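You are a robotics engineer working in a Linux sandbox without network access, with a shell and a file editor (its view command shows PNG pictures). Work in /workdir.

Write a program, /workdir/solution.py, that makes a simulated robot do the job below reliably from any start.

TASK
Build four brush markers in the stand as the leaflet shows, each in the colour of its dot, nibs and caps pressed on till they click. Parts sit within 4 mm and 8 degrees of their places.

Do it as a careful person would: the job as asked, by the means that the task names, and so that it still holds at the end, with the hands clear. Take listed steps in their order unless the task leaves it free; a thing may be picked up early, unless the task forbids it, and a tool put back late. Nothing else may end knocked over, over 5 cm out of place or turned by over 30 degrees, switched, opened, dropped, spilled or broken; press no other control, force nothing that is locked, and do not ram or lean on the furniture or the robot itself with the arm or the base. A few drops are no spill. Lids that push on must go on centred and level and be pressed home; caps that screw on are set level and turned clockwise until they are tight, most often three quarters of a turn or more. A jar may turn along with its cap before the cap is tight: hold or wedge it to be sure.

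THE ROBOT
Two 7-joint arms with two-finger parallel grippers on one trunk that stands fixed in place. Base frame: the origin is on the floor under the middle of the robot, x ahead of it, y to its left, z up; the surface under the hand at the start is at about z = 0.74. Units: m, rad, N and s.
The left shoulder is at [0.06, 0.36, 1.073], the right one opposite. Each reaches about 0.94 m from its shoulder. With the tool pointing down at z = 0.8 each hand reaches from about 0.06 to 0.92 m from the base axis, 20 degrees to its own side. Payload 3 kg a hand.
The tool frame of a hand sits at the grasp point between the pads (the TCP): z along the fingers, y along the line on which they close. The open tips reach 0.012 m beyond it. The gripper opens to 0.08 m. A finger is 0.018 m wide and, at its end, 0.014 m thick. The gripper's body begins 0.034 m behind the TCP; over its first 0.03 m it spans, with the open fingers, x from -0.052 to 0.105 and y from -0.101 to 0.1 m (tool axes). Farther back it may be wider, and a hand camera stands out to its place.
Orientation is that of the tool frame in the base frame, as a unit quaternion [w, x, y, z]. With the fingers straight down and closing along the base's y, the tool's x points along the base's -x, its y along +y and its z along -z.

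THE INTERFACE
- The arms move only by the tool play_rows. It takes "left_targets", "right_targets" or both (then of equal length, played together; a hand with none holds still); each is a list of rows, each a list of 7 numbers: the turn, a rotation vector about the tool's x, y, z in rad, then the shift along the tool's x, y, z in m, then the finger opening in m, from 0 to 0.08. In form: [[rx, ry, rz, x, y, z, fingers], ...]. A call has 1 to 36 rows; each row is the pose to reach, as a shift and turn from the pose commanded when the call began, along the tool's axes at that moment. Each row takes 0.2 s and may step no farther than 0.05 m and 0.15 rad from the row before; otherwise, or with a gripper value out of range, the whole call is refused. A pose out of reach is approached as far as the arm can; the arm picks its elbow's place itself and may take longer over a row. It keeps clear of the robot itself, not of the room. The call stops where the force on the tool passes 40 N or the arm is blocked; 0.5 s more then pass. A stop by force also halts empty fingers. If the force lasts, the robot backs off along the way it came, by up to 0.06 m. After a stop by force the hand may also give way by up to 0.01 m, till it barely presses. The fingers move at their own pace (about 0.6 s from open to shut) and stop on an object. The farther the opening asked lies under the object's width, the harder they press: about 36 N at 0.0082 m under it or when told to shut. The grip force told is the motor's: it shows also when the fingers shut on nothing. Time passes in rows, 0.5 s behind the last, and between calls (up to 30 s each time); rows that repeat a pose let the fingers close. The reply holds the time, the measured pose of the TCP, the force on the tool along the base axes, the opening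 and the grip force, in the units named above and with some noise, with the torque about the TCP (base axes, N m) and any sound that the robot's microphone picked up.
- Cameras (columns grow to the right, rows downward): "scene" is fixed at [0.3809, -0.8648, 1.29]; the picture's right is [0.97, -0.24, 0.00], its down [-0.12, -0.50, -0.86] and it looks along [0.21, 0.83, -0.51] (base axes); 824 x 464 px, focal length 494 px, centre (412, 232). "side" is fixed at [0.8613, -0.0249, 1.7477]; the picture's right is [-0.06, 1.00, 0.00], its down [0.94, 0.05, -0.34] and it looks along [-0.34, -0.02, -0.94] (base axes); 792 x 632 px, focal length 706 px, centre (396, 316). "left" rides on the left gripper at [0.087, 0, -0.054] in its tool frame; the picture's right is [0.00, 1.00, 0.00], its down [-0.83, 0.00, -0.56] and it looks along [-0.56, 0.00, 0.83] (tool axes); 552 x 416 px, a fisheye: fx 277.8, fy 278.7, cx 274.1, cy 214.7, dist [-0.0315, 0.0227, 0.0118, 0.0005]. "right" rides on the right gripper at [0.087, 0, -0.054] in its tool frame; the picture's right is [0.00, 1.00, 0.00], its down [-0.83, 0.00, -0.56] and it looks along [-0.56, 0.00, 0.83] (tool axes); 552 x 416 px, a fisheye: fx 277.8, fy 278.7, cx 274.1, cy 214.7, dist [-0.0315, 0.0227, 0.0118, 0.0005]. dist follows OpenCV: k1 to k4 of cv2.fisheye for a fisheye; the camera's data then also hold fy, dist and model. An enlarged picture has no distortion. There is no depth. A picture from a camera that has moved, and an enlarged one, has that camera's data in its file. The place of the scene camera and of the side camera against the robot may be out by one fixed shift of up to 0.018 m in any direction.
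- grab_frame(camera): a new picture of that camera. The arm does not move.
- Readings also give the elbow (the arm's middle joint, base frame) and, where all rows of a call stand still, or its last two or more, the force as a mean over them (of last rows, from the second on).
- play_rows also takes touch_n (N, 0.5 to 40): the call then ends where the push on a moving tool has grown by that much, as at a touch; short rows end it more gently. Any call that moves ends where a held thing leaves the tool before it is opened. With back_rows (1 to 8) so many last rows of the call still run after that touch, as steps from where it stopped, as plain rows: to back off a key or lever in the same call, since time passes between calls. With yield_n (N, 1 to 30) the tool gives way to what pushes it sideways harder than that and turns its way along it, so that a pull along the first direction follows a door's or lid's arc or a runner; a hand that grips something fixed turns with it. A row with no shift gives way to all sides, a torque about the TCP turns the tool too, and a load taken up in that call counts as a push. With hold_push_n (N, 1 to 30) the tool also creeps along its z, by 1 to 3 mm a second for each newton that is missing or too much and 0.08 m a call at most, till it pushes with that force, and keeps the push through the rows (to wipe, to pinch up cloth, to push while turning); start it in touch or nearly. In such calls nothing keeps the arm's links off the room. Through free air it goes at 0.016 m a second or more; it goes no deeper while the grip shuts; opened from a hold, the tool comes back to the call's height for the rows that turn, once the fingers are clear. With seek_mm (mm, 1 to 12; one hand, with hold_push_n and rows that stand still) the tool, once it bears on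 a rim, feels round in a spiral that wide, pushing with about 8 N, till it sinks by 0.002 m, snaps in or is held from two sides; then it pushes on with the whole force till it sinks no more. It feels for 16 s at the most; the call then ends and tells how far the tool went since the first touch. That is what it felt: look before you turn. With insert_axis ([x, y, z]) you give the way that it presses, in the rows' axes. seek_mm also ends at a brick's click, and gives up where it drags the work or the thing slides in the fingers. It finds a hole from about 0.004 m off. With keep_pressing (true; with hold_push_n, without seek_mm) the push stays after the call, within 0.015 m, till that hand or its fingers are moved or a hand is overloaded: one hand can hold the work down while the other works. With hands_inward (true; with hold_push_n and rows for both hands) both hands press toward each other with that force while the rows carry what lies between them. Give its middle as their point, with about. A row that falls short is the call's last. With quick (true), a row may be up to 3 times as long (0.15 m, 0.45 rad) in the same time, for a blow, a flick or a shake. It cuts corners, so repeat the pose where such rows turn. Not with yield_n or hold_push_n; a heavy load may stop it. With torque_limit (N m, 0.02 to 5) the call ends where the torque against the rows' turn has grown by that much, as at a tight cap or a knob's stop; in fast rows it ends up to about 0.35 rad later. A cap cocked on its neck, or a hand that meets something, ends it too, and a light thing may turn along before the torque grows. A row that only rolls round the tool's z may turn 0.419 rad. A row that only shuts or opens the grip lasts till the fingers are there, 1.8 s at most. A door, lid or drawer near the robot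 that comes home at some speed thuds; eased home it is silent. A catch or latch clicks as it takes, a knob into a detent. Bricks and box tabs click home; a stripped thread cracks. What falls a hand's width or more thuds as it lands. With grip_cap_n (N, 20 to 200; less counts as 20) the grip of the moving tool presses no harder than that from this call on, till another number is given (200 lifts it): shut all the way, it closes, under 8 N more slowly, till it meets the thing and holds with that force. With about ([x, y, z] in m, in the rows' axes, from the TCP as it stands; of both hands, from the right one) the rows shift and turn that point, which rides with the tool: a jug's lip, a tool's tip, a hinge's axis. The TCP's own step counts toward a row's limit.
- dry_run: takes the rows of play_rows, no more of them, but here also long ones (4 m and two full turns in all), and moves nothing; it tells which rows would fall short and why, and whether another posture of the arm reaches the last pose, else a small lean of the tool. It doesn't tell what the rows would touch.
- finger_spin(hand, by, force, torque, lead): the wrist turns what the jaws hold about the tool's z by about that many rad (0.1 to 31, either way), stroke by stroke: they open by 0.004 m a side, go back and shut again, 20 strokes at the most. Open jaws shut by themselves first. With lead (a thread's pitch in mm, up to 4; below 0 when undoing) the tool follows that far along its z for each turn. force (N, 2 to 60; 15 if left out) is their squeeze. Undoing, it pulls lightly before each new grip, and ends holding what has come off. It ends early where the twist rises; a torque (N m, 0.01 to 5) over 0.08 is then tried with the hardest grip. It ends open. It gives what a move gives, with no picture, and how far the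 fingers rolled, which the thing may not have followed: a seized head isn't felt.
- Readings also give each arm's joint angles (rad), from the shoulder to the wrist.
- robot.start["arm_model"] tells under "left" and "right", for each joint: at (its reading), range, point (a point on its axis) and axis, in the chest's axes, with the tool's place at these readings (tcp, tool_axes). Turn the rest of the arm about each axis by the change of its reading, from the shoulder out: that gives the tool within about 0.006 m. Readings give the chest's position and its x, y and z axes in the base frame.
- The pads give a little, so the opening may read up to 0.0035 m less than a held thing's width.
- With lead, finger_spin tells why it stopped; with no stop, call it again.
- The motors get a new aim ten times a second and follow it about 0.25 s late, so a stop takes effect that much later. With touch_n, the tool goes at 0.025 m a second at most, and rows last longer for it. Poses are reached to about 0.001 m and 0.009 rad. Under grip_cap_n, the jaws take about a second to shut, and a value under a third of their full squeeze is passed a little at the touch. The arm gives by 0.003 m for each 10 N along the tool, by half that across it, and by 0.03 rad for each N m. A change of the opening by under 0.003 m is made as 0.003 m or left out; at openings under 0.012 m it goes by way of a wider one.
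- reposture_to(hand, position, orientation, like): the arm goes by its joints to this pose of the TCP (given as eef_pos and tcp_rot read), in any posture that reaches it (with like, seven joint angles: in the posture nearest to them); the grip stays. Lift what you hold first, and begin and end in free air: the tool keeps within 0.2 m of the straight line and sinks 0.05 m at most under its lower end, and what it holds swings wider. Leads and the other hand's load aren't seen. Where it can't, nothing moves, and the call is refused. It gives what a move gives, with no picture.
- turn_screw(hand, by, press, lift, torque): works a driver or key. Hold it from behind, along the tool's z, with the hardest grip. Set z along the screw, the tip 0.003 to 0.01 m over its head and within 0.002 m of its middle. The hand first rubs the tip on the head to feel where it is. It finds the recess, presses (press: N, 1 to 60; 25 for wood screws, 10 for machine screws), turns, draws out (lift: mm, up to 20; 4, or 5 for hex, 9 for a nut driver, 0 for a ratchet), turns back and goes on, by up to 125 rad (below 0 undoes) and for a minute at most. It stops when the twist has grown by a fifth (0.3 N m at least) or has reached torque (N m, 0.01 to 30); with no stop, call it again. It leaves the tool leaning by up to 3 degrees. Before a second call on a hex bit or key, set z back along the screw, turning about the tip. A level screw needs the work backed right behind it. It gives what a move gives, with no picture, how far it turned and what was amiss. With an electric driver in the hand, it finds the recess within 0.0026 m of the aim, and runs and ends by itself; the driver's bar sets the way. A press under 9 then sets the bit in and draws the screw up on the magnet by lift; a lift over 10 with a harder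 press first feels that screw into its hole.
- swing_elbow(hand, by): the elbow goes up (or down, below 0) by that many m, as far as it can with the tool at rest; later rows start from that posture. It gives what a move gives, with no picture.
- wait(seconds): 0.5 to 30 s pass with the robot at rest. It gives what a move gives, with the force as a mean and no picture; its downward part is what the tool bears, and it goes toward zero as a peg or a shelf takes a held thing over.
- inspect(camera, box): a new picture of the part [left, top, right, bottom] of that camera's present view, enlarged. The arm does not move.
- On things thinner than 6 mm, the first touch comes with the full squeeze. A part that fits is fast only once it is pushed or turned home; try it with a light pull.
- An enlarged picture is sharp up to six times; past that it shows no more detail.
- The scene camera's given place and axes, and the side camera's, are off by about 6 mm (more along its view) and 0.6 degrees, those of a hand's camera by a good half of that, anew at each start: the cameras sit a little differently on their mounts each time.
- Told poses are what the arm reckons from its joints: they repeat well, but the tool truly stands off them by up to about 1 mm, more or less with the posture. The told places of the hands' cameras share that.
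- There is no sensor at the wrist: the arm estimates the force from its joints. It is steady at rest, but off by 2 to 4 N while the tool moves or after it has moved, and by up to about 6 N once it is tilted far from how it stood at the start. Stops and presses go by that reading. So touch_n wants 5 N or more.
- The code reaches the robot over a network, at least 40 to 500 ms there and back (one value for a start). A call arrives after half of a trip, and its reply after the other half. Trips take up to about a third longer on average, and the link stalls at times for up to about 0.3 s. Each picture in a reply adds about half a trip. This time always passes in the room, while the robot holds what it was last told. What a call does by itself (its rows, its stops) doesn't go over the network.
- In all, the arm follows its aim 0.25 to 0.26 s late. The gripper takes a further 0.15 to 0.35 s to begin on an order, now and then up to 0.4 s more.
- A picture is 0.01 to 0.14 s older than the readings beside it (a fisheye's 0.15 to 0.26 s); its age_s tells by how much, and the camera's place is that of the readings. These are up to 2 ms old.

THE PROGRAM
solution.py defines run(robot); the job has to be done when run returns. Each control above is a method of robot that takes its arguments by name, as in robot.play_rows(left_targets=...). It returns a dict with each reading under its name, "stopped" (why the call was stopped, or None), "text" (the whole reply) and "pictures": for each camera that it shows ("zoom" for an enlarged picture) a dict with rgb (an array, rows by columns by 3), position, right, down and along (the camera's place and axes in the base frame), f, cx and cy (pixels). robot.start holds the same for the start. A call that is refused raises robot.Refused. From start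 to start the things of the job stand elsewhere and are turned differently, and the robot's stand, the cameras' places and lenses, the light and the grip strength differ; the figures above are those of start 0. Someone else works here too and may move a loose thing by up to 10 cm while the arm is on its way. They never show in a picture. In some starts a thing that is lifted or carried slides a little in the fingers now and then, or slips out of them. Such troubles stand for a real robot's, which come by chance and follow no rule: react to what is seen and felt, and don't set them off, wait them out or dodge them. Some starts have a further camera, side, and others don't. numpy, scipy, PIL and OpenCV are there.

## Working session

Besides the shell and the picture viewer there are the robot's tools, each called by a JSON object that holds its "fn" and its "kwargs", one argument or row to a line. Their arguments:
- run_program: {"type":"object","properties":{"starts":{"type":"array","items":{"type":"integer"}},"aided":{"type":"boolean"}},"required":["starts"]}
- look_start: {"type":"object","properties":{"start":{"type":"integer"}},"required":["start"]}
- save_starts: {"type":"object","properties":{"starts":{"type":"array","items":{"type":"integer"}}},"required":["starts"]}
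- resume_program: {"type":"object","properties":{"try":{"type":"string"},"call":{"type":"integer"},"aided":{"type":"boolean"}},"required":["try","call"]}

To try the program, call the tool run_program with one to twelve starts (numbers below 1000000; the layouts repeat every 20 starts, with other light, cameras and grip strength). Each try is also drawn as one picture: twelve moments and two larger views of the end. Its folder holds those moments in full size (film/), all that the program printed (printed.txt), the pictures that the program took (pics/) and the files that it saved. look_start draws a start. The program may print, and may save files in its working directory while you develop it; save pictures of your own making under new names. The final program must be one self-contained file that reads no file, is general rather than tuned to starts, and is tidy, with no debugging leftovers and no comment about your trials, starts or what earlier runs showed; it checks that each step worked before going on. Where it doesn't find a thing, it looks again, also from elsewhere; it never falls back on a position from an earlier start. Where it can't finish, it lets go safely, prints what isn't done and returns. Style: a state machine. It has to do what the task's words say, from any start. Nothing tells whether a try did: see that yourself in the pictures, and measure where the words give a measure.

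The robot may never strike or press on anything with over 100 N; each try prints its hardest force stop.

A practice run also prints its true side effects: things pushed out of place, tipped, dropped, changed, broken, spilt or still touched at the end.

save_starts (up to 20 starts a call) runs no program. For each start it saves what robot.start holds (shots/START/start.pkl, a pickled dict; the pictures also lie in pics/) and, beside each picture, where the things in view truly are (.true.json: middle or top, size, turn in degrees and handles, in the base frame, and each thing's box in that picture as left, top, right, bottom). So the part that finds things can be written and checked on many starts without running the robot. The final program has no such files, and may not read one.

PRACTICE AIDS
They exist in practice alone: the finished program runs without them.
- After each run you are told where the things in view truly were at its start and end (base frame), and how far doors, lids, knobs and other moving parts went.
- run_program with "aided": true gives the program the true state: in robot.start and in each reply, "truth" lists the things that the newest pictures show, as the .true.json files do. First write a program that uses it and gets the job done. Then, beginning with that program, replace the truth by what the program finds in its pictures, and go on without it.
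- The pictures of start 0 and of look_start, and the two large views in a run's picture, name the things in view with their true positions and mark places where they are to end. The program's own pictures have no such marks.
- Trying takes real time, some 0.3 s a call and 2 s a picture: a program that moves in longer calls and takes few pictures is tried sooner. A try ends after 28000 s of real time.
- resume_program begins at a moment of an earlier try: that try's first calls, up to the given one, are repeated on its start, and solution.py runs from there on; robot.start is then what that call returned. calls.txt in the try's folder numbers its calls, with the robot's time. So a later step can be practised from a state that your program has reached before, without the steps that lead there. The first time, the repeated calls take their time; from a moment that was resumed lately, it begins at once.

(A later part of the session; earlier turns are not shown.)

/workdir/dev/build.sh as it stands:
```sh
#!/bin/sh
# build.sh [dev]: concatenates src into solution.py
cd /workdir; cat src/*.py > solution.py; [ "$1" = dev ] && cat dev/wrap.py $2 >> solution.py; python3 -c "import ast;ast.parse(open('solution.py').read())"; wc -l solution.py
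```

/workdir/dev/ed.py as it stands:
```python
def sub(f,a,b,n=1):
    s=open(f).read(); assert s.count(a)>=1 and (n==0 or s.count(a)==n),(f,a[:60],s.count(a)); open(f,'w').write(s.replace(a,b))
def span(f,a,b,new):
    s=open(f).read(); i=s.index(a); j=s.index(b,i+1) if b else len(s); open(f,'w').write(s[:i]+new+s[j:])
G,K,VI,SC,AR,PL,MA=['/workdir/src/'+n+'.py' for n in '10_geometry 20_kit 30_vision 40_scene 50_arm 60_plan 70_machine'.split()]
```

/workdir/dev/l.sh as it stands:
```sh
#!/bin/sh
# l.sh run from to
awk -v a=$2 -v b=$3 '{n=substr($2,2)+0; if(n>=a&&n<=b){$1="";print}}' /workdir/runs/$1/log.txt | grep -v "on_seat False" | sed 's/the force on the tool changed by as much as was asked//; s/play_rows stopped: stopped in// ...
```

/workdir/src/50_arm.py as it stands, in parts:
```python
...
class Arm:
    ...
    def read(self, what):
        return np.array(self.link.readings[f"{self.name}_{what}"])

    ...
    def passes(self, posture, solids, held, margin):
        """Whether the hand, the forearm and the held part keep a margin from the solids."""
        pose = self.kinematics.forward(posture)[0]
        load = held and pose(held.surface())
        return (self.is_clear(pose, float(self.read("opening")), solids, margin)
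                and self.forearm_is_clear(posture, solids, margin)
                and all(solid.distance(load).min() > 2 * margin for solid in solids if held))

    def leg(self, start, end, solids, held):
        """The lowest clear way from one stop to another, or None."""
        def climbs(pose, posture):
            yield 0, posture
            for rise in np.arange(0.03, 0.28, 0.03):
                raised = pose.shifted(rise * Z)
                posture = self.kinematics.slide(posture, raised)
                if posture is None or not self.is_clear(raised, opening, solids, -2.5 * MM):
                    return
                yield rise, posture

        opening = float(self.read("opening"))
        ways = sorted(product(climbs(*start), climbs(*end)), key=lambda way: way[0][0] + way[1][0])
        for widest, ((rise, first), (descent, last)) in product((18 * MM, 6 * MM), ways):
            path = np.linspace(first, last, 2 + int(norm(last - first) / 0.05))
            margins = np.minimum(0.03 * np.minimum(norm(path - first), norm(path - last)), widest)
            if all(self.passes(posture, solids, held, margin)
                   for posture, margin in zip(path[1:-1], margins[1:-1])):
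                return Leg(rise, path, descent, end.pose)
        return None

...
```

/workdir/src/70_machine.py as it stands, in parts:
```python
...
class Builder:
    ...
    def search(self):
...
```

```bash
cd /workdir && python3 - <<'E'
exec(open('dev/ed.py').read())
sub(AR,'''            if all(self.passes(posture, solids, held, margin)
                   for posture, margin in zip(path[1:-1], margins[1:-1])):
''','''            scattered = sorted(range(1, len(path) - 1), key=lambda i: 0.618 * i % 1)
            if all(self.passes(path[i], solids, held, margins[i]) for i in scattered):
''')
E
(timeout 550 python3 dev/r1.py 4 > out/r1a.txt 2>&1 &) ; timeout 550 python3 dev/r1.py 15; sleep 15; cat out/r1a.txt; sh dev/l.sh 016_start28 209 240;  sh dev/l.sh 016_start44 338 356; sh dev/l.sh 016_start44 488 505
```

```text
15 11 11? 11 11 11 11 11 11  11 12 1111 11 11 11 11 
15          1111 12 12 11 11 11 11 
4 11 11 11 11 11 11 11 11 11 1111 11  11 11 11 11 
4         11  11  11 1222 22 1122 
 #209 route r up 0.00 down 0.00 dq 1.1| #211 r saw te.cap85 pu.nib92 vs truth [-1.5, -0.9, -0.6] 0deg| #211 CHOOSE| #211 SHOVE| #212 route r up 0.00 down 0.21 dq 2.0| #215 sink short 0.0 F [1.0, 0.1, 2.2]| #217 LOCATE| #217 route r up 0.06 down 0.03 dq 2.3| #221 r saw ye.nib45 te.cap92 pu.nib93 vs truth [-0.8, 0.0, -0.6] 0deg| #221 CHOOSE| #221 SHOVE| #221 route r up 0.00 down 0.12 dq 2.0| #224 sink short 0.0 F [0.3, -0.2, 1.9]| #225  row 9 (right hand): ; the heard: None F [1.4, -0.4, 4.2]| #226 LOCATE| #226 route r up 0.06 down 0.00 dq 2.2| #229 r saw te.cap88 pu.nib95 vs truth [-0.6, -0.1, -0.6] 0deg| #229 CHOOSE| #229 SHOVE| #229 route r up 0.00 down 0.12 dq 2.0| #232 sink short 0.0 F [1.1, -0.3, 1.1]| #234 LOCATE| #234 route r up 0.06 down 0.03 dq 2.3| #238 r saw te.cap89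 pu.nib94 vs truth [-1.1, 0.3, -0.6] 0deg| #238 CHOOSE| #238 APPROACH| #239 route r up 0.00 down 0.06 dq 2.1|
 #338 ALIGN| #340 held 0.91 tilt 49.7 st 19.0 bite 6.7 y 0.0 vs truth [0.9, -0.1, 0.3] -4deg| #340 seat 0.84 [0.1, 0.1, -0.6] held-seat [0.3, -0.4, 41.4]| #342 held 0.94 tilt 49.3 st 19.1 bite 6.7 y 0.1 vs truth [0.9, -0.4, 0.8] -3deg| #342 seat 0.89 [0.3, 0.1, -0.2] held-seat [0.3, 0.2, 3.6]| #343 INSERT| #344  row 7 (right hand): ; the heard: None F [-0.5, 0.0, 2.5]| #345 sink short 9.3 F [0.1, 0.3, 1.2]| #347  row 9 (right hand): ; the heard: None F [0.0, -0.7, 2.9]| #348 sink short 3.0 F [-0.4, -0.2, 0.6]| #348 PRESS| #352 play_rows stopped: None heard: snap F [-1.4, 0.0, 15.2]| #353 RELEASE| #355 CHECK| #356 on_seat True 0.92 [1.3, 0.5, -0.1]| #356 NEXT_PART pink nib| #356 LOCATE| #356 route r up 0.00 down 0.06 dq 1.7|
 #488 ALIGN| #490 held 0.93 tilt 50.1 st 28.3 bite 8.2 y 0.1 vs truth [1.1, 0.3, 0.1] 0deg| #490 seat 0.67 [0.6, 0.6, -0.4] held-seat [-0.1, -0.6, 41.0]| #492 held 0.92 tilt 49.8 st 28.4 bite 8.2 y 0.1 vs truth [0.8, -0.1, 0.2] 0deg| #492 seat 0.82 [1.0, 0.4, -0.4] held-seat [0.2, 0.1, 4.1]| #493 INSERT| #494  row 17 (right hand): ; the heard: None F [0.4, -0.6, 2.7]| #495 sink short 3.1 F [-0.1, -0.6, 1.6]| #495 PRESS| #501 play_rows stopped: None heard: snap F [0.3, 0.4, 23.1]| #502 RELEASE| #504 CHECK| #505 on_seat True 0.84 [0.1, 0.7, 0.3]| #505 NEXT_PART pink cap| #505 LOCATE| #505 route r up 0.06 down 0.00 dq 1.8|
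```

```bash
cd /workdir && sh dev/build.sh dev
```

```text
1970 solution.py
```

{"fn": "run_program", "kwargs": {
  "starts": [53,55,59,60,61,62,69,70,71,47],
  "aided": true
}}

```text
start 53: the program ran to its end; ended at 824 s after 483 calls; force stops 0; side effects: none; picture: runs/017_start53/film.png
truly, at the start (base frame, m): pink marker barrel middle [0.506, 0.368, 0.77], turned 90.0 degrees; pink ink cartridge middle [0.65, 0.299, 0.8], turned 90.0 degrees; yellow marker barrel middle [0.506, 0.258, 0.77], turned 90.0 degrees; yellow ink cartridge middle [0.65, 0.431, 0.8], turned 90.0 degrees; teal marker barrel middle [0.506, 0.423, 0.77], turned 90.0 degrees; teal ink cartridge middle [0.65, 0.255, 0.8], turned 90.0 degrees; purple marker barrel middle [0.506, 0.313, 0.77], turned 90.0 degrees; purple ink cartridge middle [0.65, 0.387, 0.8], turned 90.0 degrees; pink brush nib middle [0.649, -0.084, 0.76], turned 48.0 degrees; pink marker cap middle [0.502, -0.311, 0.762], turned 179.0 degrees; yellow brush nib middle [0.459, -0.117, 0.76], turned -153.0 degrees; yellow marker cap middle [0.703, -0.218, 0.763], turned 168.0 degrees; teal brush nib middle [0.667, 0.175, 0.76], turned 114.0 degrees; teal marker cap middle [0.586, -0.277, 0.763], turned 124.0 degrees; purple brush nib middle [0.488, -0.196, 0.76], turned -13.0 degrees; purple marker cap middle [0.72, 0.102, 0.762], turned 88.0 degrees
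truly, at the end (base frame, m): pink marker barrel middle [0.598, 0.157, 0.803], turned 105.0 degrees; pink ink cartridge middle [0.598, 0.158, 0.816], turned 98.0 degrees; yellow marker barrel middle [0.598, 0.099, 0.803], turned 102.0 degrees; yellow ink cartridge middle [0.598, 0.099, 0.816], turned 93.0 degrees; teal marker barrel middle [0.599, 0.041, 0.803], turned 105.0 degrees; teal ink cartridge middle [0.598, 0.041, 0.816], turned 105.0 degrees; purple marker barrel middle [0.598, -0.017, 0.803], turned 105.0 degrees; purple ink cartridge middle [0.598, -0.017, 0.816], turned 91.0 degrees; pink brush nib middle [0.598, 0.157, 0.862], turned -165.0 degrees; pink marker cap middle [0.598, 0.157, 0.864], turned 166.0 degrees; yellow brush nib middle [0.598, 0.099, 0.862], turned -165.0 degrees; yellow marker cap middle [0.598, 0.099, 0.864], turned -160.0 degrees; teal brush nib middle [0.599, 0.041, 0.862], turned 166.0 degrees; teal marker cap middle [0.599, 0.041, 0.864], turned -179.0 degrees; purple brush nib middle [0.598, -0.017, 0.862], turned 166.0 degrees; purple marker cap middle [0.598, -0.017, 0.864], turned -149.0 degrees
The pink marker is built.
The yellow marker is built.
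The teal marker is built.
The purple marker is built.

start 55: the program ran to its end; ended at 848 s after 470 calls; force stops 0; side effects: none; picture: runs/017_start55/film.png
truly, at the start (base frame, m): pink marker barrel middle [0.406, 0.319, 0.77], turned 90.0 degrees; pink ink cartridge middle [0.55, 0.249, 0.8], turned 90.0 degrees; yellow marker barrel middle [0.406, 0.209, 0.77], turned 90.0 degrees; yellow ink cartridge middle [0.55, 0.381, 0.8], turned 90.0 degrees; teal marker barrel middle [0.406, 0.374, 0.77], turned 90.0 degrees; teal ink cartridge middle [0.55, 0.205, 0.8], turned 90.0 degrees; purple marker barrel middle [0.406, 0.264, 0.77], turned 90.0 degrees; purple ink cartridge middle [0.55, 0.337, 0.8], turned 90.0 degrees; pink brush nib middle [0.608, 0.013, 0.76], turned 75.0 degrees; pink marker cap middle [0.321, -0.088, 0.763], turned 141.0 degrees; yellow brush nib middle [0.446, -0.235, 0.765], turned -55.0 degrees; yellow marker cap middle [0.382, -0.2, 0.763], turned -149.0 degrees; teal brush nib middle [0.419, 0.103, 0.76], turned 51.0 degrees; teal marker cap middle [0.575, -0.233, 0.763], turned 135.0 degrees; purple brush nib middle [0.517, -0.4, 0.748], turned -84.0 degrees; purple marker cap middle [0.577, -0.371, 0.762], turned 150.0 degrees
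truly, at the end (base frame, m): pink marker barrel middle [0.498, 0.108, 0.803], turned 102.0 degrees; pink ink cartridge middle [0.498, 0.108, 0.816], turned 90.0 degrees; yellow marker barrel middle [0.498, 0.049, 0.803], turned 102.0 degrees; yellow ink cartridge middle [0.498, 0.049, 0.816], turned 102.0 degrees; teal marker barrel middle [0.498, -0.008, 0.803], turned 103.0 degrees; teal ink cartridge middle [0.498, -0.008, 0.816], turned 96.0 degrees; purple marker barrel middle [0.498, -0.067, 0.803], turned 106.0 degrees; purple ink cartridge middle [0.498, -0.067, 0.816], turned 97.0 degrees; pink brush nib middle [0.498, 0.108, 0.862], turned 165.0 degrees; pink marker cap middle [0.498, 0.108, 0.864], turned -154.0 degrees; yellow brush nib middle [0.498, 0.049, 0.862], turned 167.0 degrees; yellow marker cap middle [0.498, 0.049, 0.864], turned -156.0 degrees; teal brush nib middle [0.498, -0.008, 0.862], turned 164.0 degrees; teal marker cap middle [0.498, -0.008, 0.864], turned 159.0 degrees; purple brush nib middle [0.498, -0.067, 0.862], turned 120.0 degrees; purple marker cap middle [0.498, -0.067, 0.864], turned 167.0 degrees
The pink marker is built.
The yellow marker is built.
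The teal marker is built.
The purple marker is built.

start 59: the program ran to its end; ended at 883 s after 514 calls; force stops 0; side effects: none; picture: runs/017_start59/film.png
truly, at the start (base frame, m): pink marker barrel middle [0.506, 0.369, 0.77], turned 90.0 degrees; pink ink cartridge middle [0.65, 0.299, 0.8], turned 90.0 degrees; yellow marker barrel middle [0.506, 0.259, 0.77], turned 90.0 degrees; yellow ink cartridge middle [0.65, 0.431, 0.8], turned 90.0 degrees; teal marker barrel middle [0.506, 0.424, 0.77], turned 90.0 degrees; teal ink cartridge middle [0.65, 0.255, 0.8], turned 90.0 degrees; purple marker barrel middle [0.506, 0.314, 0.77], turned 90.0 degrees; purple ink cartridge middle [0.65, 0.387, 0.8], turned 90.0 degrees; pink brush nib middle [0.438, -0.273, 0.76], turned -47.0 degrees; pink marker cap middle [0.428, -0.007, 0.763], turned 111.0 degrees; yellow brush nib middle [0.685, -0.13, 0.76], turned -100.0 degrees; yellow marker cap middle [0.455, -0.157, 0.763], turned 9.0 degrees; teal brush nib middle [0.67, -0.244, 0.761], turned 61.0 degrees; teal marker cap middle [0.574, -0.139, 0.763], turned 4.0 degrees; purple brush nib middle [0.56, -0.066, 0.76], turned -129.0 degrees; purple marker cap middle [0.684, -0.09, 0.763], turned -14.0 degrees
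truly, at the end (base frame, m): pink marker barrel middle [0.598, 0.158, 0.803], turned 105.0 degrees; pink ink cartridge middle [0.598, 0.157, 0.816], turned 88.0 degrees; yellow marker barrel middle [0.598, 0.099, 0.803], turned 104.0 degrees; yellow ink cartridge middle [0.598, 0.099, 0.816], turned 90.0 degrees; teal marker barrel middle [0.598, 0.042, 0.803], turned 106.0 degrees; teal ink cartridge middle [0.598, 0.042, 0.816], turned 107.0 degrees; purple marker barrel middle [0.597, -0.016, 0.803], turned 104.0 degrees; purple ink cartridge middle [0.598, -0.016, 0.816], turned 90.0 degrees; pink brush nib middle [0.598, 0.158, 0.862], turned -166.0 degrees; pink marker cap middle [0.598, 0.158, 0.864], turned -164.0 degrees; yellow brush nib middle [0.598, 0.099, 0.862], turned -165.0 degrees; yellow marker cap middle [0.598, 0.099, 0.864], turned -136.0 degrees; teal brush nib middle [0.598, 0.042, 0.862], turned -178.0 degrees; teal marker cap middle [0.598, 0.042, 0.864], turned -17.0 degrees; purple brush nib middle [0.597, -0.016, 0.862], turned -54.0 degrees; purple marker cap middle [0.597, -0.016, 0.864], turned -130.0 degrees
The pink marker is built.
The yellow marker is built.
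The teal marker is built.
The purple marker is built.

start 60: the program ran to its end; ended at 917 s after 520 calls; force stops 0; side effects: none; picture: runs/017_start60/film.png
truly, at the start (base frame, m): pink marker barrel middle [0.556, 0.218, 0.77], turned 90.0 degrees; pink ink cartridge middle [0.7, 0.149, 0.8], turned 90.0 degrees; yellow marker barrel middle [0.556, 0.108, 0.77], turned 90.0 degrees; yellow ink cartridge middle [0.7, 0.281, 0.8], turned 90.0 degrees; teal marker barrel middle [0.556, 0.273, 0.77], turned 90.0 degrees; teal ink cartridge middle [0.7, 0.105, 0.8], turned 90.0 degrees; purple marker barrel middle [0.556, 0.163, 0.77], turned 90.0 degrees; purple ink cartridge middle [0.7, 0.237, 0.8], turned 90.0 degrees; pink brush nib middle [0.549, -0.397, 0.76], turned 137.0 degrees; pink marker cap middle [0.515, -0.291, 0.763], turned -47.0 degrees; yellow brush nib middle [0.587, -0.224, 0.761], turned -109.0 degrees; yellow marker cap middle [0.643, -0.406, 0.763], turned 1.0 degrees; teal brush nib middle [0.766, -0.348, 0.761], turned 100.0 degrees; teal marker cap middle [0.767, -0.401, 0.762], turned 34.0 degrees; purple brush nib middle [0.486, -0.457, 0.76], turned -146.0 degrees; purple marker cap middle [0.484, -0.219, 0.763], turned 151.0 degrees
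truly, at the end (base frame, m): pink marker barrel middle [0.648, 0.007, 0.803], turned 104.0 degrees; pink ink cartridge middle [0.648, 0.007, 0.816], turned 103.0 degrees; yellow marker barrel middle [0.648, -0.051, 0.803], turned 108.0 degrees; yellow ink cartridge middle [0.648, -0.051, 0.816], turned 84.0 degrees; teal marker barrel middle [0.648, -0.109, 0.803], turned 104.0 degrees; teal ink cartridge middle [0.648, -0.108, 0.816], turned 102.0 degrees; purple marker barrel middle [0.648, -0.167, 0.803], turned 102.0 degrees; purple ink cartridge middle [0.648, -0.168, 0.816], turned 99.0 degrees; pink brush nib middle [0.648, 0.007, 0.862], turned -135.0 degrees; pink marker cap middle [0.648, 0.007, 0.864], turned -166.0 degrees; yellow brush nib middle [0.648, -0.051, 0.862], turned -15.0 degrees; yellow marker cap middle [0.648, -0.051, 0.864], turned -165.0 degrees; teal brush nib middle [0.648, -0.109, 0.862], turned 165.0 degrees; teal marker cap middle [0.648, -0.109, 0.864], turned -161.0 degrees; purple brush nib middle [0.648, -0.167, 0.862], turned -166.0 degrees; purple marker cap middle [0.648, -0.167, 0.864], turned 154.0 degrees
The pink marker is built.
The yellow marker is built.
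The teal marker is built.
The purple marker is built.

start 61: the program ran to its end; ended at 933 s after 507 calls; force stops 0; side effects: none; picture: runs/017_start61/film.png
truly, at the start (base frame, m): pink marker barrel middle [0.556, 0.219, 0.77], turned 90.0 degrees; pink ink cartridge middle [0.7, 0.149, 0.8], turned 90.0 degrees; yellow marker barrel middle [0.556, 0.109, 0.77], turned 90.0 degrees; yellow ink cartridge middle [0.7, 0.281, 0.8], turned 90.0 degrees; teal marker barrel middle [0.556, 0.274, 0.77], turned 90.0 degrees; teal ink cartridge middle [0.7, 0.105, 0.8], turned 90.0 degrees; purple marker barrel middle [0.556, 0.164, 0.77], turned 90.0 degrees; purple ink cartridge middle [0.7, 0.237, 0.8], turned 90.0 degrees; pink brush nib middle [0.754, -0.192, 0.76], turned 48.0 degrees; pink marker cap middle [0.763, -0.115, 0.762], turned 73.0 degrees; yellow brush nib middle [0.717, -0.288, 0.76], turned -3.0 degrees; yellow marker cap middle [0.485, -0.337, 0.763], turned 76.0 degrees; teal brush nib middle [0.632, -0.317, 0.761], turned -160.0 degrees; teal marker cap middle [0.636, -0.236, 0.763], turned -176.0 degrees; purple brush nib middle [0.635, -0.357, 0.76], turned -54.0 degrees; purple marker cap middle [0.53, -0.139, 0.763], turned 124.0 degrees
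truly, at the end (base frame, m): pink marker barrel middle [0.648, 0.007, 0.803], turned 105.0 degrees; pink ink cartridge middle [0.649, 0.007, 0.816], turned 91.0 degrees; yellow marker barrel middle [0.648, -0.051, 0.803], turned 102.0 degrees; yellow ink cartridge middle [0.648, -0.051, 0.816], turned 92.0 degrees; teal marker barrel middle [0.648, -0.109, 0.803], turned 105.0 degrees; teal ink cartridge middle [0.649, -0.108, 0.816], turned 106.0 degrees; purple marker barrel middle [0.649, -0.167, 0.803], turned 102.0 degrees; purple ink cartridge middle [0.649, -0.167, 0.816], turned 94.0 degrees; pink brush nib middle [0.648, 0.007, 0.862], turned 165.0 degrees; pink marker cap middle [0.648, 0.007, 0.864], turned -158.0 degrees; yellow brush nib middle [0.648, -0.051, 0.862], turned 166.0 degrees; yellow marker cap middle [0.648, -0.051, 0.864], turned -153.0 degrees; teal brush nib middle [0.648, -0.109, 0.862], turned 146.0 degrees; teal marker cap middle [0.648, -0.109, 0.864], turned 165.0 degrees; purple brush nib middle [0.649, -0.167, 0.862], turned -165.0 degrees; purple marker cap middle [0.649, -0.167, 0.864], turned 77.0 degrees
The pink marker is built.
The yellow marker is built.
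The teal marker is built.
The purple marker is built.

start 62: the program ran to its end; ended at 994 s after 551 calls; force stops 0; side effects: none; picture: runs/017_start62/film.png
truly, at the start (base frame, m): pink marker barrel middle [0.406, 0.319, 0.77], turned 90.0 degrees; pink ink cartridge middle [0.55, 0.249, 0.8], turned 90.0 degrees; yellow marker barrel middle [0.406, 0.209, 0.77], turned 90.0 degrees; yellow ink cartridge middle [0.55, 0.381, 0.8], turned 90.0 degrees; teal marker barrel middle [0.406, 0.374, 0.77], turned 90.0 degrees; teal ink cartridge middle [0.55, 0.205, 0.8], turned 90.0 degrees; purple marker barrel middle [0.406, 0.264, 0.77], turned 90.0 degrees; purple ink cartridge middle [0.55, 0.337, 0.8], turned 90.0 degrees; pink brush nib middle [0.309, -0.225, 0.76], turned 105.0 degrees; pink marker cap middle [0.554, -0.019, 0.763], turned 98.0 degrees; yellow brush nib middle [0.587, -0.237, 0.76], turned 23.0 degrees; yellow marker cap middle [0.314, -0.108, 0.763], turned 29.0 degrees; teal brush nib middle [0.373, -0.322, 0.761], turned 124.0 degrees; teal marker cap middle [0.563, -0.148, 0.763], turned 179.0 degrees; purple brush nib middle [0.646, -0.323, 0.749], turned 157.0 degrees; purple marker cap middle [0.338, -0.306, 0.763], turned -11.0 degrees
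truly, at the end (base frame, m): pink marker barrel middle [0.498, 0.108, 0.803], turned 105.0 degrees; pink ink cartridge middle [0.498, 0.107, 0.816], turned 93.0 degrees; yellow marker barrel middle [0.498, 0.049, 0.803], turned 105.0 degrees; yellow ink cartridge middle [0.498, 0.049, 0.816], turned 90.0 degrees; teal marker barrel middle [0.498, -0.009, 0.803], turned 105.0 degrees; teal ink cartridge middle [0.499, -0.009, 0.816], turned 105.0 degrees; purple marker barrel middle [0.499, -0.066, 0.803], turned 103.0 degrees; purple ink cartridge middle [0.499, -0.066, 0.816], turned 91.0 degrees; pink brush nib middle [0.498, 0.108, 0.862], turned -165.0 degrees; pink marker cap middle [0.498, 0.108, 0.864], turned 145.0 degrees; yellow brush nib middle [0.498, 0.049, 0.862], turned -165.0 degrees; yellow marker cap middle [0.498, 0.049, 0.864], turned -161.0 degrees; teal brush nib middle [0.498, -0.009, 0.862], turned -152.0 degrees; teal marker cap middle [0.498, -0.009, 0.864], turned 135.0 degrees; purple brush nib middle [0.499, -0.066, 0.862], turned 109.0 degrees; purple marker cap middle [0.499, -0.066, 0.864], turned 166.0 degrees
The pink marker is built.
The yellow marker is built.
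The teal marker is built.
The purple marker is built.

start 69: the program ran to its end; ended at 955 s after 572 calls; force stops 1, the hardest at 40 N; side effects: none; picture: runs/017_start69/film.png
truly, at the start (base frame, m): pink marker barrel middle [0.506, 0.218, 0.77], turned 90.0 degrees; pink ink cartridge middle [0.65, 0.149, 0.8], turned 90.0 degrees; yellow marker barrel middle [0.506, 0.108, 0.77], turned 90.0 degrees; yellow ink cartridge middle [0.65, 0.281, 0.8], turned 90.0 degrees; teal marker barrel middle [0.506, 0.273, 0.77], turned 90.0 degrees; teal ink cartridge middle [0.65, 0.105, 0.8], turned 90.0 degrees; purple marker barrel middle [0.506, 0.163, 0.77], turned 90.0 degrees; purple ink cartridge middle [0.65, 0.237, 0.8], turned 90.0 degrees; pink brush nib middle [0.489, -0.469, 0.76], turned -64.0 degrees; pink marker cap middle [0.495, -0.407, 0.763], turned -26.0 degrees; yellow brush nib middle [0.447, -0.317, 0.761], turned 139.0 degrees; yellow marker cap middle [0.527, -0.162, 0.763], turned -47.0 degrees; teal brush nib middle [0.453, 0.034, 0.761], turned 3.0 degrees; teal marker cap middle [0.725, -0.324, 0.761], turned 30.0 degrees; purple brush nib middle [0.567, -0.433, 0.76], turned -35.0 degrees; purple marker cap middle [0.662, -0.171, 0.763], turned 124.0 degrees
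truly, at the end (base frame, m): pink marker barrel middle [0.597, 0.007, 0.803], turned 105.0 degrees; pink ink cartridge middle [0.597, 0.007, 0.816], turned 89.0 degrees; yellow marker barrel middle [0.598, -0.05, 0.803], turned 103.0 degrees; yellow ink cartridge middle [0.597, -0.051, 0.816], turned 95.0 degrees; teal marker barrel middle [0.598, -0.109, 0.803], turned 105.0 degrees; teal ink cartridge middle [0.598, -0.108, 0.816], turned 105.0 degrees; purple marker barrel middle [0.598, -0.167, 0.803], turned 105.0 degrees; purple ink cartridge middle [0.598, -0.167, 0.816], turned 91.0 degrees; pink brush nib middle [0.597, 0.007, 0.862], turned -166.0 degrees; pink marker cap middle [0.597, 0.007, 0.864], turned 77.0 degrees; yellow brush nib middle [0.598, -0.05, 0.862], turned -179.0 degrees; yellow marker cap middle [0.598, -0.05, 0.864], turned 118.0 degrees; teal brush nib middle [0.598, -0.109, 0.862], turned 158.0 degrees; teal marker cap middle [0.598, -0.109, 0.864], turned 168.0 degrees; purple brush nib middle [0.598, -0.167, 0.862], turned 165.0 degrees; purple marker cap middle [0.598, -0.167, 0.864], turned 128.0 degrees
The pink marker is built.
The yellow marker is built.
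The teal marker is built.
The purple marker is built.

start 70: the program ran to its end; ended at 901 s after 534 calls; force stops 0; side effects: none; picture: runs/017_start70/film.png
truly, at the start (base frame, m): pink marker barrel middle [0.506, 0.419, 0.77], turned 90.0 degrees; pink ink cartridge middle [0.65, 0.349, 0.8], turned 90.0 degrees; yellow marker barrel middle [0.506, 0.309, 0.77], turned 90.0 degrees; yellow ink cartridge middle [0.65, 0.481, 0.8], turned 90.0 degrees; teal marker barrel middle [0.506, 0.474, 0.77], turned 90.0 degrees; teal ink cartridge middle [0.65, 0.305, 0.8], turned 90.0 degrees; purple marker barrel middle [0.506, 0.364, 0.77], turned 90.0 degrees; purple ink cartridge middle [0.65, 0.437, 0.8], turned 90.0 degrees; pink brush nib middle [0.653, 0.073, 0.761], turned -79.0 degrees; pink marker cap middle [0.711, -0.166, 0.762], turned 59.0 degrees; yellow brush nib middle [0.686, -0.007, 0.76], turned 69.0 degrees; yellow marker cap middle [0.68, -0.233, 0.763], turned 46.0 degrees; teal brush nib middle [0.411, -0.012, 0.761], turned 101.0 degrees; teal marker cap middle [0.474, -0.285, 0.761], turned -91.0 degrees; purple brush nib middle [0.593, -0.168, 0.76], turned 161.0 degrees; purple marker cap middle [0.518, 0.072, 0.763], turned 80.0 degrees
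truly, at the end (base frame, m): pink marker barrel middle [0.598, 0.208, 0.803], turned 104.0 degrees; pink ink cartridge middle [0.598, 0.208, 0.816], turned 102.0 degrees; yellow marker barrel middle [0.597, 0.15, 0.803], turned 102.0 degrees; yellow ink cartridge middle [0.598, 0.15, 0.816], turned 93.0 degrees; teal marker barrel middle [0.597, 0.091, 0.803], turned 102.0 degrees; teal ink cartridge middle [0.598, 0.091, 0.816], turned 103.0 degrees; purple marker barrel middle [0.598, 0.034, 0.803], turned 102.0 degrees; purple ink cartridge middle [0.597, 0.034, 0.816], turned 96.0 degrees; pink brush nib middle [0.598, 0.208, 0.862], turned 172.0 degrees; pink marker cap middle [0.598, 0.208, 0.864], turned -165.0 degrees; yellow brush nib middle [0.597, 0.15, 0.862], turned -165.0 degrees; yellow marker cap middle [0.597, 0.15, 0.864], turned 156.0 degrees; teal brush nib middle [0.597, 0.091, 0.862], turned -165.0 degrees; teal marker cap middle [0.597, 0.091, 0.864], turned -164.0 degrees; purple brush nib middle [0.598, 0.034, 0.862], turned -164.0 degrees; purple marker cap middle [0.598, 0.034, 0.864], turned 75.0 degrees
The pink marker is built.
The yellow marker is built.
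The teal marker is built.
The purple marker is built.

start 71: the program ran to its end; ended at 735 s after 441 calls; force stops 0; side effects: none; picture: runs/017_start71/film.png
truly, at the start (base frame, m): pink marker barrel middle [0.506, 0.218, 0.77], turned 90.0 degrees; pink ink cartridge middle [0.65, 0.149, 0.8], turned 90.0 degrees; yellow marker barrel middle [0.506, 0.108, 0.77], turned 90.0 degrees; yellow ink cartridge middle [0.65, 0.281, 0.8], turned 90.0 degrees; teal marker barrel middle [0.506, 0.273, 0.77], turned 90.0 degrees; teal ink cartridge middle [0.65, 0.105, 0.8], turned 90.0 degrees; purple marker barrel middle [0.506, 0.163, 0.77], turned 90.0 degrees; purple ink cartridge middle [0.65, 0.237, 0.8], turned 90.0 degrees; pink brush nib middle [0.745, -0.269, 0.748], turned -49.0 degrees; pink marker cap middle [0.438, -0.459, 0.762], turned 7.0 degrees; yellow brush nib middle [0.665, -0.329, 0.76], turned -47.0 degrees; yellow marker cap middle [0.711, -0.444, 0.762], turned -103.0 degrees; teal brush nib middle [0.423, -0.214, 0.76], turned 40.0 degrees; teal marker cap middle [0.709, -0.051, 0.762], turned -121.0 degrees; purple brush nib middle [0.468, -0.345, 0.761], turned -130.0 degrees; purple marker cap middle [0.643, -0.414, 0.767], turned 31.0 degrees
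truly, at the end (base frame, m): pink marker barrel middle [0.598, 0.007, 0.803], turned 102.0 degrees; pink ink cartridge middle [0.598, 0.007, 0.816], turned 92.0 degrees; yellow marker barrel middle [0.598, -0.051, 0.803], turned 101.0 degrees; yellow ink cartridge middle [0.598, -0.05, 0.816], turned 96.0 degrees; teal marker barrel middle [0.598, -0.109, 0.803], turned 105.0 degrees; teal ink cartridge middle [0.598, -0.109, 0.816], turned 102.0 degrees; purple marker barrel middle [0.599, -0.167, 0.803], turned 106.0 degrees; purple ink cartridge middle [0.599, -0.168, 0.816], turned 81.0 degrees; pink brush nib middle [0.598, 0.007, 0.862], turned 75.0 degrees; pink marker cap middle [0.598, 0.007, 0.864], turned -165.0 degrees; yellow brush nib middle [0.598, -0.051, 0.862], turned 165.0 degrees; yellow marker cap middle [0.598, -0.051, 0.864], turned -165.0 degrees; teal brush nib middle [0.598, -0.109, 0.862], turned 166.0 degrees; teal marker cap middle [0.598, -0.109, 0.864], turned -165.0 degrees; purple brush nib middle [0.599, -0.167, 0.862], turned 154.0 degrees; purple marker cap middle [0.599, -0.167, 0.864], turned -164.0 degrees
The pink marker is built.
The yellow marker is built.
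The teal marker is built.
The purple marker is built.

start 47: the program ran to its end; ended at 843 s after 495 calls; force stops 0; side effects: none; picture: runs/017_start47/film.png
truly, at the start (base frame, m): pink marker barrel middle [0.456, 0.319, 0.77], turned 90.0 degrees; pink ink cartridge middle [0.6, 0.249, 0.8], turned 90.0 degrees; yellow marker barrel middle [0.456, 0.209, 0.77], turned 90.0 degrees; yellow ink cartridge middle [0.6, 0.381, 0.8], turned 90.0 degrees; teal marker barrel middle [0.456, 0.374, 0.77], turned 90.0 degrees; teal ink cartridge middle [0.6, 0.205, 0.8], turned 90.0 degrees; purple marker barrel middle [0.456, 0.264, 0.77], turned 90.0 degrees; purple ink cartridge middle [0.6, 0.337, 0.8], turned 90.0 degrees; pink brush nib middle [0.438, -0.218, 0.761], turned -134.0 degrees; pink marker cap middle [0.426, -0.352, 0.762], turned 53.0 degrees; yellow brush nib middle [0.58, -0.197, 0.766], turned 12.0 degrees; yellow marker cap middle [0.611, -0.13, 0.762], turned 0.0 degrees; teal brush nib middle [0.431, 0.154, 0.761], turned 32.0 degrees; teal marker cap middle [0.438, -0.135, 0.762], turned 52.0 degrees; purple brush nib middle [0.626, -0.176, 0.761], turned 54.0 degrees; purple marker cap middle [0.375, -0.119, 0.762], turned 69.0 degrees
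truly, at the end (base frame, m): pink marker barrel middle [0.548, 0.107, 0.803], turned 102.0 degrees; pink ink cartridge middle [0.549, 0.107, 0.816], turned 92.0 degrees; yellow marker barrel middle [0.548, 0.049, 0.803], turned 98.0 degrees; yellow ink cartridge middle [0.547, 0.049, 0.816], turned 97.0 degrees; teal marker barrel middle [0.548, -0.009, 0.803], turned 105.0 degrees; teal ink cartridge middle [0.548, -0.01, 0.816], turned 105.0 degrees; purple marker barrel middle [0.547, -0.066, 0.803], turned 105.0 degrees; purple ink cartridge middle [0.548, -0.066, 0.816], turned 90.0 degrees; pink brush nib middle [0.548, 0.107, 0.862], turned -161.0 degrees; pink marker cap middle [0.548, 0.107, 0.864], turned -168.0 degrees; yellow brush nib middle [0.548, 0.049, 0.862], turned 167.0 degrees; yellow marker cap middle [0.548, 0.049, 0.864], turned 167.0 degrees; teal brush nib middle [0.548, -0.009, 0.862], turned 152.0 degrees; teal marker cap middle [0.548, -0.009, 0.864], turned -159.0 degrees; purple brush nib middle [0.547, -0.066, 0.862], turned -166.0 degrees; purple marker cap middle [0.547, -0.066, 0.864], turned 167.0 degrees
The pink marker is built.
The yellow marker is built.
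The teal marker is built.
The purple marker is built.
```

```bash
cd /workdir; cp -r src out/src_017; python3 dev/s.py 017 | sed 's/; #[0-9]* [a-z.]* LAY_DOWN//g' | cut -c1-700
```

```text
== 017_start47 842.9 #495 END real 1071 cpu 89 snaps 8 14-23N ref 9 
   #48 ye.nib SQUARE; #293 te.nib NOROUTE; #388 pu.cap stop 
== 017_start53 824.0 #483 END real 993 cpu 76 snaps 8 10-17N ref 10 
   #254 te.nib LAY_DOWN
== 017_start55 847.9 #470 END real 1013 cpu 97 snaps 8 11-21N ref 9 #432seat0.53 #434seat0.55
   #43 pu.nib SHOVE
== 017_start59 882.9 #514 END real 1150 cpu 148 snaps 8 14-21N ref 10 
   #43 pu.nib SHOVE; #57 pu.nib SQUARE; #147 ye.bar stop ; #315 ye.nib HINDRANCE; #322 pu.cap stop ; #324 pu.cap REC:the fingers met something on the way down; #359 ye.nib stop ; #470 ye.cap stop 
== 017_start60 916.8 #520 END real 1110 cpu 107 snaps 8 12-21N ref 13 
   #50 ye.nib LAY_DOWN; #64 ye.cap stop ; #64 ye.cap REC:the right arm was stopped (stopped (right han; #66 ye.cap stop ; #66 ye.cap REC:it slipped out of the fingers; #66 ye.cap SEARCH; #137 ye.bar stop ; #276 te.nib HINDRANCE
== 017_start61 933.1 #507 END real 1086 cpu 86 snaps 8 12-18N ref 13 
   #43 ye.nib SHOVE; #424 te.cap stop 
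== 017_start62 994.4 #551 END real 1094 cpu 78 snaps 8 13-22N ref 48 
   #48 pu.nib SQUARE; #384 pi.nib REC:it was gone when the hand got there; #404 pi.nib NOROUTE; #429 pu.cap NOROUTE; #483 te.cap stop ; #512 ye.cap stop 
== 017_start69 955.3 #572 END real 1150 cpu 107 snaps 8 13-23N ref 17 #482seat0.58 #505seat0.54
   #62 pu.cap LAY_DOWN; #141 pi.bar stop thud; #141 pi.bar REC:the left arm was stopped (stopped in row 3 (l; #141 pi.bar SEARCH; #254 pu.nib stop ; #283 te.nib stop ; #289 te.nib stop ; #299 te.nib stop ; #327 ye.nib stop ; #386 pu.cap stop ; #432 te.cap stop ; #450 te.cap stop ; #497 ye.cap stop ; #526 pi.cap stop ; #528 pi.cap REC:the fingers met something on the way down; #535 pi.cap stop ; #550 pi.cap stop 
== 017_start70 901.1 #534 END real 1091 cpu 96 snaps 8 14-21N ref 19 
   #50 pu.nib stop ; #51 pu.nib SQUARE; #467 te.cap stop 
== 017_start71 734.9 #441 END real 956 cpu 73 snaps 8 12-18N ref 11 
   #336 pu.cap stop ; #369 te.cap NOROUTE
```

```bash
cd /workdir && sh dev/l.sh 017_start69 136 160; echo; sh dev/l.sh 017_start69 276 305; echo; sh dev/l.sh 017_start69 520 560; echo; sh dev/l.sh 017_start60 60 72
```

```text
 #137 confirm True pi.bar97 vs truth [0.1, 0.2, 1.0] 0deg| #137 REACH_DOWN| #138 sink short 0.0 F [0.1, 1.2, -0.3]| #138 GRASP| #140 left got tilt 50.0 st 47.0 bite 12.0 y -0.0 open 0.0187 q [0.4, 0.6, -0.2, 1.9, 0.3, 1.3, 0.1]| #140 CARRY| #140 route l up 0.06 down 0.09 dq 1.9| #141  row 3 (left hand): the held thing left the tool; the commanded pose is now the heard: thud F [1.1, 0.0, -2.5]| #141 RECOVER pink barrel the left arm was stopped (stopped in row 3 (left hand): the held thing left the tool; the commanded pose is now the measured| #141 LOCATE| #141 SEARCH| #141 route l up 0.00 down 0.00 dq 0.3| #143 l saw pi.car40 pi.bar95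 pi.car40 ye.car74 te.nib47 pu.car72 vs truth [0.8, 0.4, 1.0] 0deg| #143 LOCATE| #143 route l up 0.00 down 0.00 dq 0.5| #145 l saw pi.bar97 vs truth [0.5, -0.8, 1.0] 0deg| #145 CHOOSE| #145 APPROACH| #146 route l up 0.00 down 0.00 dq 0.6| #149 confirm True pi.bar98 vs truth [0.1, 0.2, 1.0] 0deg| #149 REACH_DOWN| #150 sink short 0.0 F [1.2, 2.0, -1.0]| #150 GRASP| #152 left got tilt 50.0 st 47.0 bite 12.0 y 0.0 open 0.0185 q [0.4, 0.6, -0.1, 1.9, 0.2, 1.3, 0.1]| #152 CARRY| #152 route l up 0.06 down 0.09 dq 1.9| #154 refused reposture_to| #156 refused reposture_to| #159 ALIGN|

 #278 r saw te.nib97 vs truth [0.1, -0.5, -3.1] 0deg| #278 CHOOSE| #278 APPROACH| #279 route r up 0.00 down 0.00 dq 1.7| #282 confirm True te.nib92 vs truth [-0.5, -1.1, -3.1] 0deg| #282 REACH_DOWN| #283  row 14 (right hand): ; the heard: None F [-1.4, 0.3, 1.5]| #284 sink short 2.9 F [-0.8, -0.3, 0.6]| #284 GRASP| #286 right got tilt 102.0 st 12.0 bite 7.2 y -0.0 open 0.0161 q [1.9, 1.0, -1.1, 2.0, 0.9, 1.0, 1.8]| #286 CARRY| #286 LAY_DOWN| #286 route r up 0.00 down 0.03 dq 2.0| #289  row 14 (right hand): ; the heard: None F [-0.2, -1.1, 1.7]| #290 sink short 2.7 F [-0.7, -1.2, 1.0]| #292 LOCATE| #292 route r up 0.00 down 0.00 dq 1.1| #294 r saw ye.cap99 te.nib89 pu.cap94 vs truth [-0.7, 0.1, -3.1] 0deg| #294 CHOOSE| #294 APPROACH| #295 route r up 0.00 down 0.00 dq 0.4| #298 confirm True te.nib96 vs truth [-1.0, -0.8, -3.1] 0deg| #298 REACH_DOWN| #299  row 14 (right hand): ; the heard: None F [1.2, 0.7, -0.7]| #300 sink short 2.8 F [1.1, 1.0, -2.0]| #300 GRASP| #302 right got tilt 57.0 st 20.0 bite 7.2 y 0.0 open 0.0161 q [0.5, 0.4, -0.1, 2.2, 0.3, 1.1, 0.2]| #302 CARRY| #302 route r up 0.12 down 0.00 dq 3.7| #304 refused reposture_to|

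 #521 r saw pi.cap98 vs truth [0.1, -0.4, -3.2] 0deg| #521 CHOOSE| #521 APPROACH| #522 route r up 0.00 down 0.00 dq 1.7| #525 confirm True pi.cap97 vs truth [1.1, 1.2, -3.2] 0deg| #525 REACH_DOWN| #526  row 13 (right hand): ; the heard: None F [-1.6, -3.2, 2.7]| #527 sink short 4.1 F [-1.8, -2.8, 0.2]| #528 RECOVER pink cap the fingers met something on the way down| #528 LOCATE| #528 route r up 0.00 down 0.00 dq 1.2| #530 r saw pi.cap98 vs truth [-0.2, 0.1, -3.2] 0deg| #530 CHOOSE| #530 APPROACH| #531 route r up 0.00 down 0.00 dq 0.7| #534 confirm True pi.cap98 vs truth [-1.6, 0.2, -3.2] 0deg| #534 REACH_DOWN| #535  row 14 (right hand): ; the heard: None F [-0.9, -0.6, 1.2]| #536 sink short 2.6 F [-0.7, 0.1, 0.2]| #536 GRASP| #538 right got tilt -128.4 st 25.0 bite 6.1 y 0.5 open 0.0507 q [-0.2, 0.5, 0.1, 2.0, 0.2, 1.3, 0.2]| #538 CARRY| #538 LAY_DOWN| #538 route r up 0.00 down 0.06 dq 1.7| #541 sink short 0.0 F [-0.1, -0.8, 4.0]| #543 LOCATE| #543 route r up 0.00 down 0.00 dq 2.2| #545 r saw pi.cap96 vs truth [-0.1, 0.1, -3.2] 0deg| #545 CHOOSE| #545 APPROACH| #546 route r up 0.00 down 0.00 dq 0.5| #549 confirm True pi.cap98 vs truth [-1.0, -0.2, -3.2] 0deg| #549 REACH_DOWN| #550  row 14 (right hand): ; the heard: None F [0.2, -0.5, -0.2]| #551 sink short 2.6 F [0.1, -0.5, -1.3]| #551 GRASP| #553 right got tilt 57.0 st 29.0 bite 9.0 y -0.0 open 0.02 q [0.3, 0.4, 0.0, 2.3, 0.2, 1.0, 0.1]| #553 CARRY| #553 route r up 0.24 down 0.24 dq 1.9| #556 ALIGN| #558 held 0.88 tilt 57.1 st 30.1 bite 6.9 y -0.8 vs truth [1.9, -0.4, -2.3] 0deg| #558 seat 0.89 [2.3, 0.1, 0.3] held-seat [-0.0, -1.5, 38.6]| #560 held 0.92 tilt 56.4 st 29.8 bite 6.4 y -0.9 vs truth [1.4, -0.9, -1.3] 1deg| #560 seat 0.94 [2.0, 0.0, 0.6] held-seat [1.1, 0.1, 4.2]|

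 #60 confirm True ye.cap96 vs truth [0.6, 0.4, -1.0] 0deg| #60 REACH_DOWN| #61 sink short 0.0 F [2.0, -0.8, -0.6]| #61 GRASP| #63 right got tilt 90.0 st 25.0 bite 9.0 y -0.5 open 0.0508 q [-0.0, 0.5, -0.1, 2.1, 0.1, 0.5, -3.3]| #63 CARRY| #63 LAY_DOWN| #63 route r up 0.00 down 0.03 dq 1.7| #64 reposture_to stopped: stopped (right hand): the held thing left the tool; the commanded pose is now the measured heard: None F [2.1, -1.6, 0.1]| #64 RECOVER yellow cap the right arm was stopped (stopped (right hand): the held thing left the tool; the commanded pose is now the measured one)| #64 CARRY| #64 LAY_DOWN| #64 route r up 0.00 down 0.00 dq 0.1| #66  row 6 (right hand): ; the heard: None F [0.4, -1.3, 0.5]| #66 RECOVER yellow cap it slipped out of the fingers| #66 LOCATE| #66 SEARCH| #66 route r up 0.00 down 0.00 dq 1.6| #68 r saw pi.cap97 pi.nib90 ye.cap98 pu.cap82 pu.nib87 vs truth [-0.6, -0.3, 0.0] 0deg| #68 LOCATE| #68 route r up 0.00 down 0.00 dq 0.5| #70 r saw pi.nib85 ye.cap99 pu.nib94 vs truth [-0.8, -0.2, 0.0] 0deg| #70 CHOOSE| #70 APPROACH| #71 route r up 0.00 down 0.00 dq 0.5|
```

```bash
cd /workdir
python3 - <<'E'
import glob,re,numpy as np
for f in sorted(glob.glob('runs/01[567]_*/log.txt')):
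    D={'l':[],'r':[]}
    for l in open(f):
        m=re.search(r' ([lr]) saw .*vs truth (\[.*\])',l)
        if m: D[m[1]].append(eval(m[2]))
    print(f[5:16],*[(k,np.median(v,0).round(1).tolist()) for k,v in D.items() if v])
E
grep -n "40 N\|limit" runs/017_start69/log.txt | cut -c1-200; sh dev/l.sh 017_start62 0 999 | tr '|' '\n' | grep -B1 refused | grep -v "^--" | awk '{printf "%s %s|",$1,($2=="refused"?"R":$0)}' | cut -c1-1500
```

```text
015_start24 ('l', [-1.2, -0.7, 0.4]) ('r', [-0.5, -0.5, -0.4])
015_start26 ('l', [0.0, 0.3, 0.1]) ('r', [-0.3, -0.8, -1.0])
015_start34 ('l', [-0.1, -0.5, 0.1]) ('r', [-0.6, -0.4, 0.0])
015_start36 ('l', [-1.3, -0.5, 0.6]) ('r', [-0.4, 0.4, 0.5])
015_start37 ('l', [0.2, -0.5, 0.9]) ('r', [0.3, 0.2, 0.8])
015_start38 ('l', [0.4, 0.2, 0.9]) ('r', [-0.2, 0.0, -1.1])
016_start23 ('l', [0.6, 0.2, 1.3]) ('r', [0.4, -0.0, 0.0])
016_start25 ('l', [0.0, -0.5, 0.4]) ('r', [1.1, 0.2, 0.1])
016_start28 ('l', [-0.1, -1.3, 0.2]) ('r', [-0.5, 0.3, -0.6])
016_start32 ('l', [-0.1, -0.4, 0.0]) ('r', [-0.4, 0.1, -0.6])
016_start44 ('l', [-0.0, 0.0, 0.1]) ('r', [0.5, -0.1, -0.4])
016_start54 ('l', [-0.6, 0.5, -0.7]) ('r', [-0.6, -0.8, -2.0])
017_start47 ('l', [-0.2, -0.9, -0.2]) ('r', [-0.7, -1.2, -1.3])
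017_start53 ('l', [-0.2, 0.6, 1.6]) ('r', [0.4, 0.2, 0.6])
017_start55 ('l', [-0.6, -0.8, -1.2]) ('r', [-0.5, 0.1, -1.5])
017_start59 ('l', [-0.1, -0.6, 0.3]) ('r', [-0.4, 0.1, -1.4])
017_start60 ('l', [-0.6, 0.0, 0.2]) ('r', [0.1, -0.3, -0.9])
017_start61 ('l', [-0.6, -0.2, 0.7]) ('r', [-0.1, 0.0, -1.5])
017_start62 ('l', [-0.5, -0.6, 0.5]) ('r', [0.4, -0.2, 0.0])
017_start69 ('l', [0.4, -0.2, 1.0]) ('r', [-0.1, -0.2, -3.2])
017_start70 ('l', [-0.8, -0.2, 0.3]) ('r', [0.1, 0.3, -0.9])
017_start71 ('l', [1.2, -0.1, 0.5]) ('r', [-1.0, -0.4, -1.4])
551: 816.0 #497     play_rows stopped: stopped in row 13 (right hand): the force on the tool passed its limit at 40 N (the readin heard: None F [-0.3, -6.2, 4.7]
#102  #102 route l up 0.12 down 0.06 dq 1.9|#104 R|#106 R|#126  #126 route l up 0.15 down 0.15 dq 1.8|#128 R|#149  #149 route l up 0.12 down 0.00 dq 3.6|#151 R|#153 R|#259  #259 route r up 0.15 down 0.00 dq 2.0|#261 R|#285  #285 route r up 0.03 down 0.12 dq 1.9|#287 R|#333  #333 route r up 0.00 down 0.00 dq 3.9|#334 R|#336 R|#337 R|#338 R|#339 R|#340 R|#342 R|#344 R|#345 R|#347 R|#349 R|#350 R|#351 R|#353 R|#355 R|#356 R|#358 R|#360 R|#361 R|#362 R|#363 R|#365 R|#367 R|#368 R|#370 R|#372 R|#373 R|#374 R|#376 R|#378 R|#379 R|#381 R|#386  #386 route r up 0.00 down 0.00 dq 2.8|#387 R|#389 R|#391 R|#393 R|#395 R|#396 R|#398 R|#429  #429 route r up 0.00 down 0.00 dq 1.8|#431 R|#434 R|
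```

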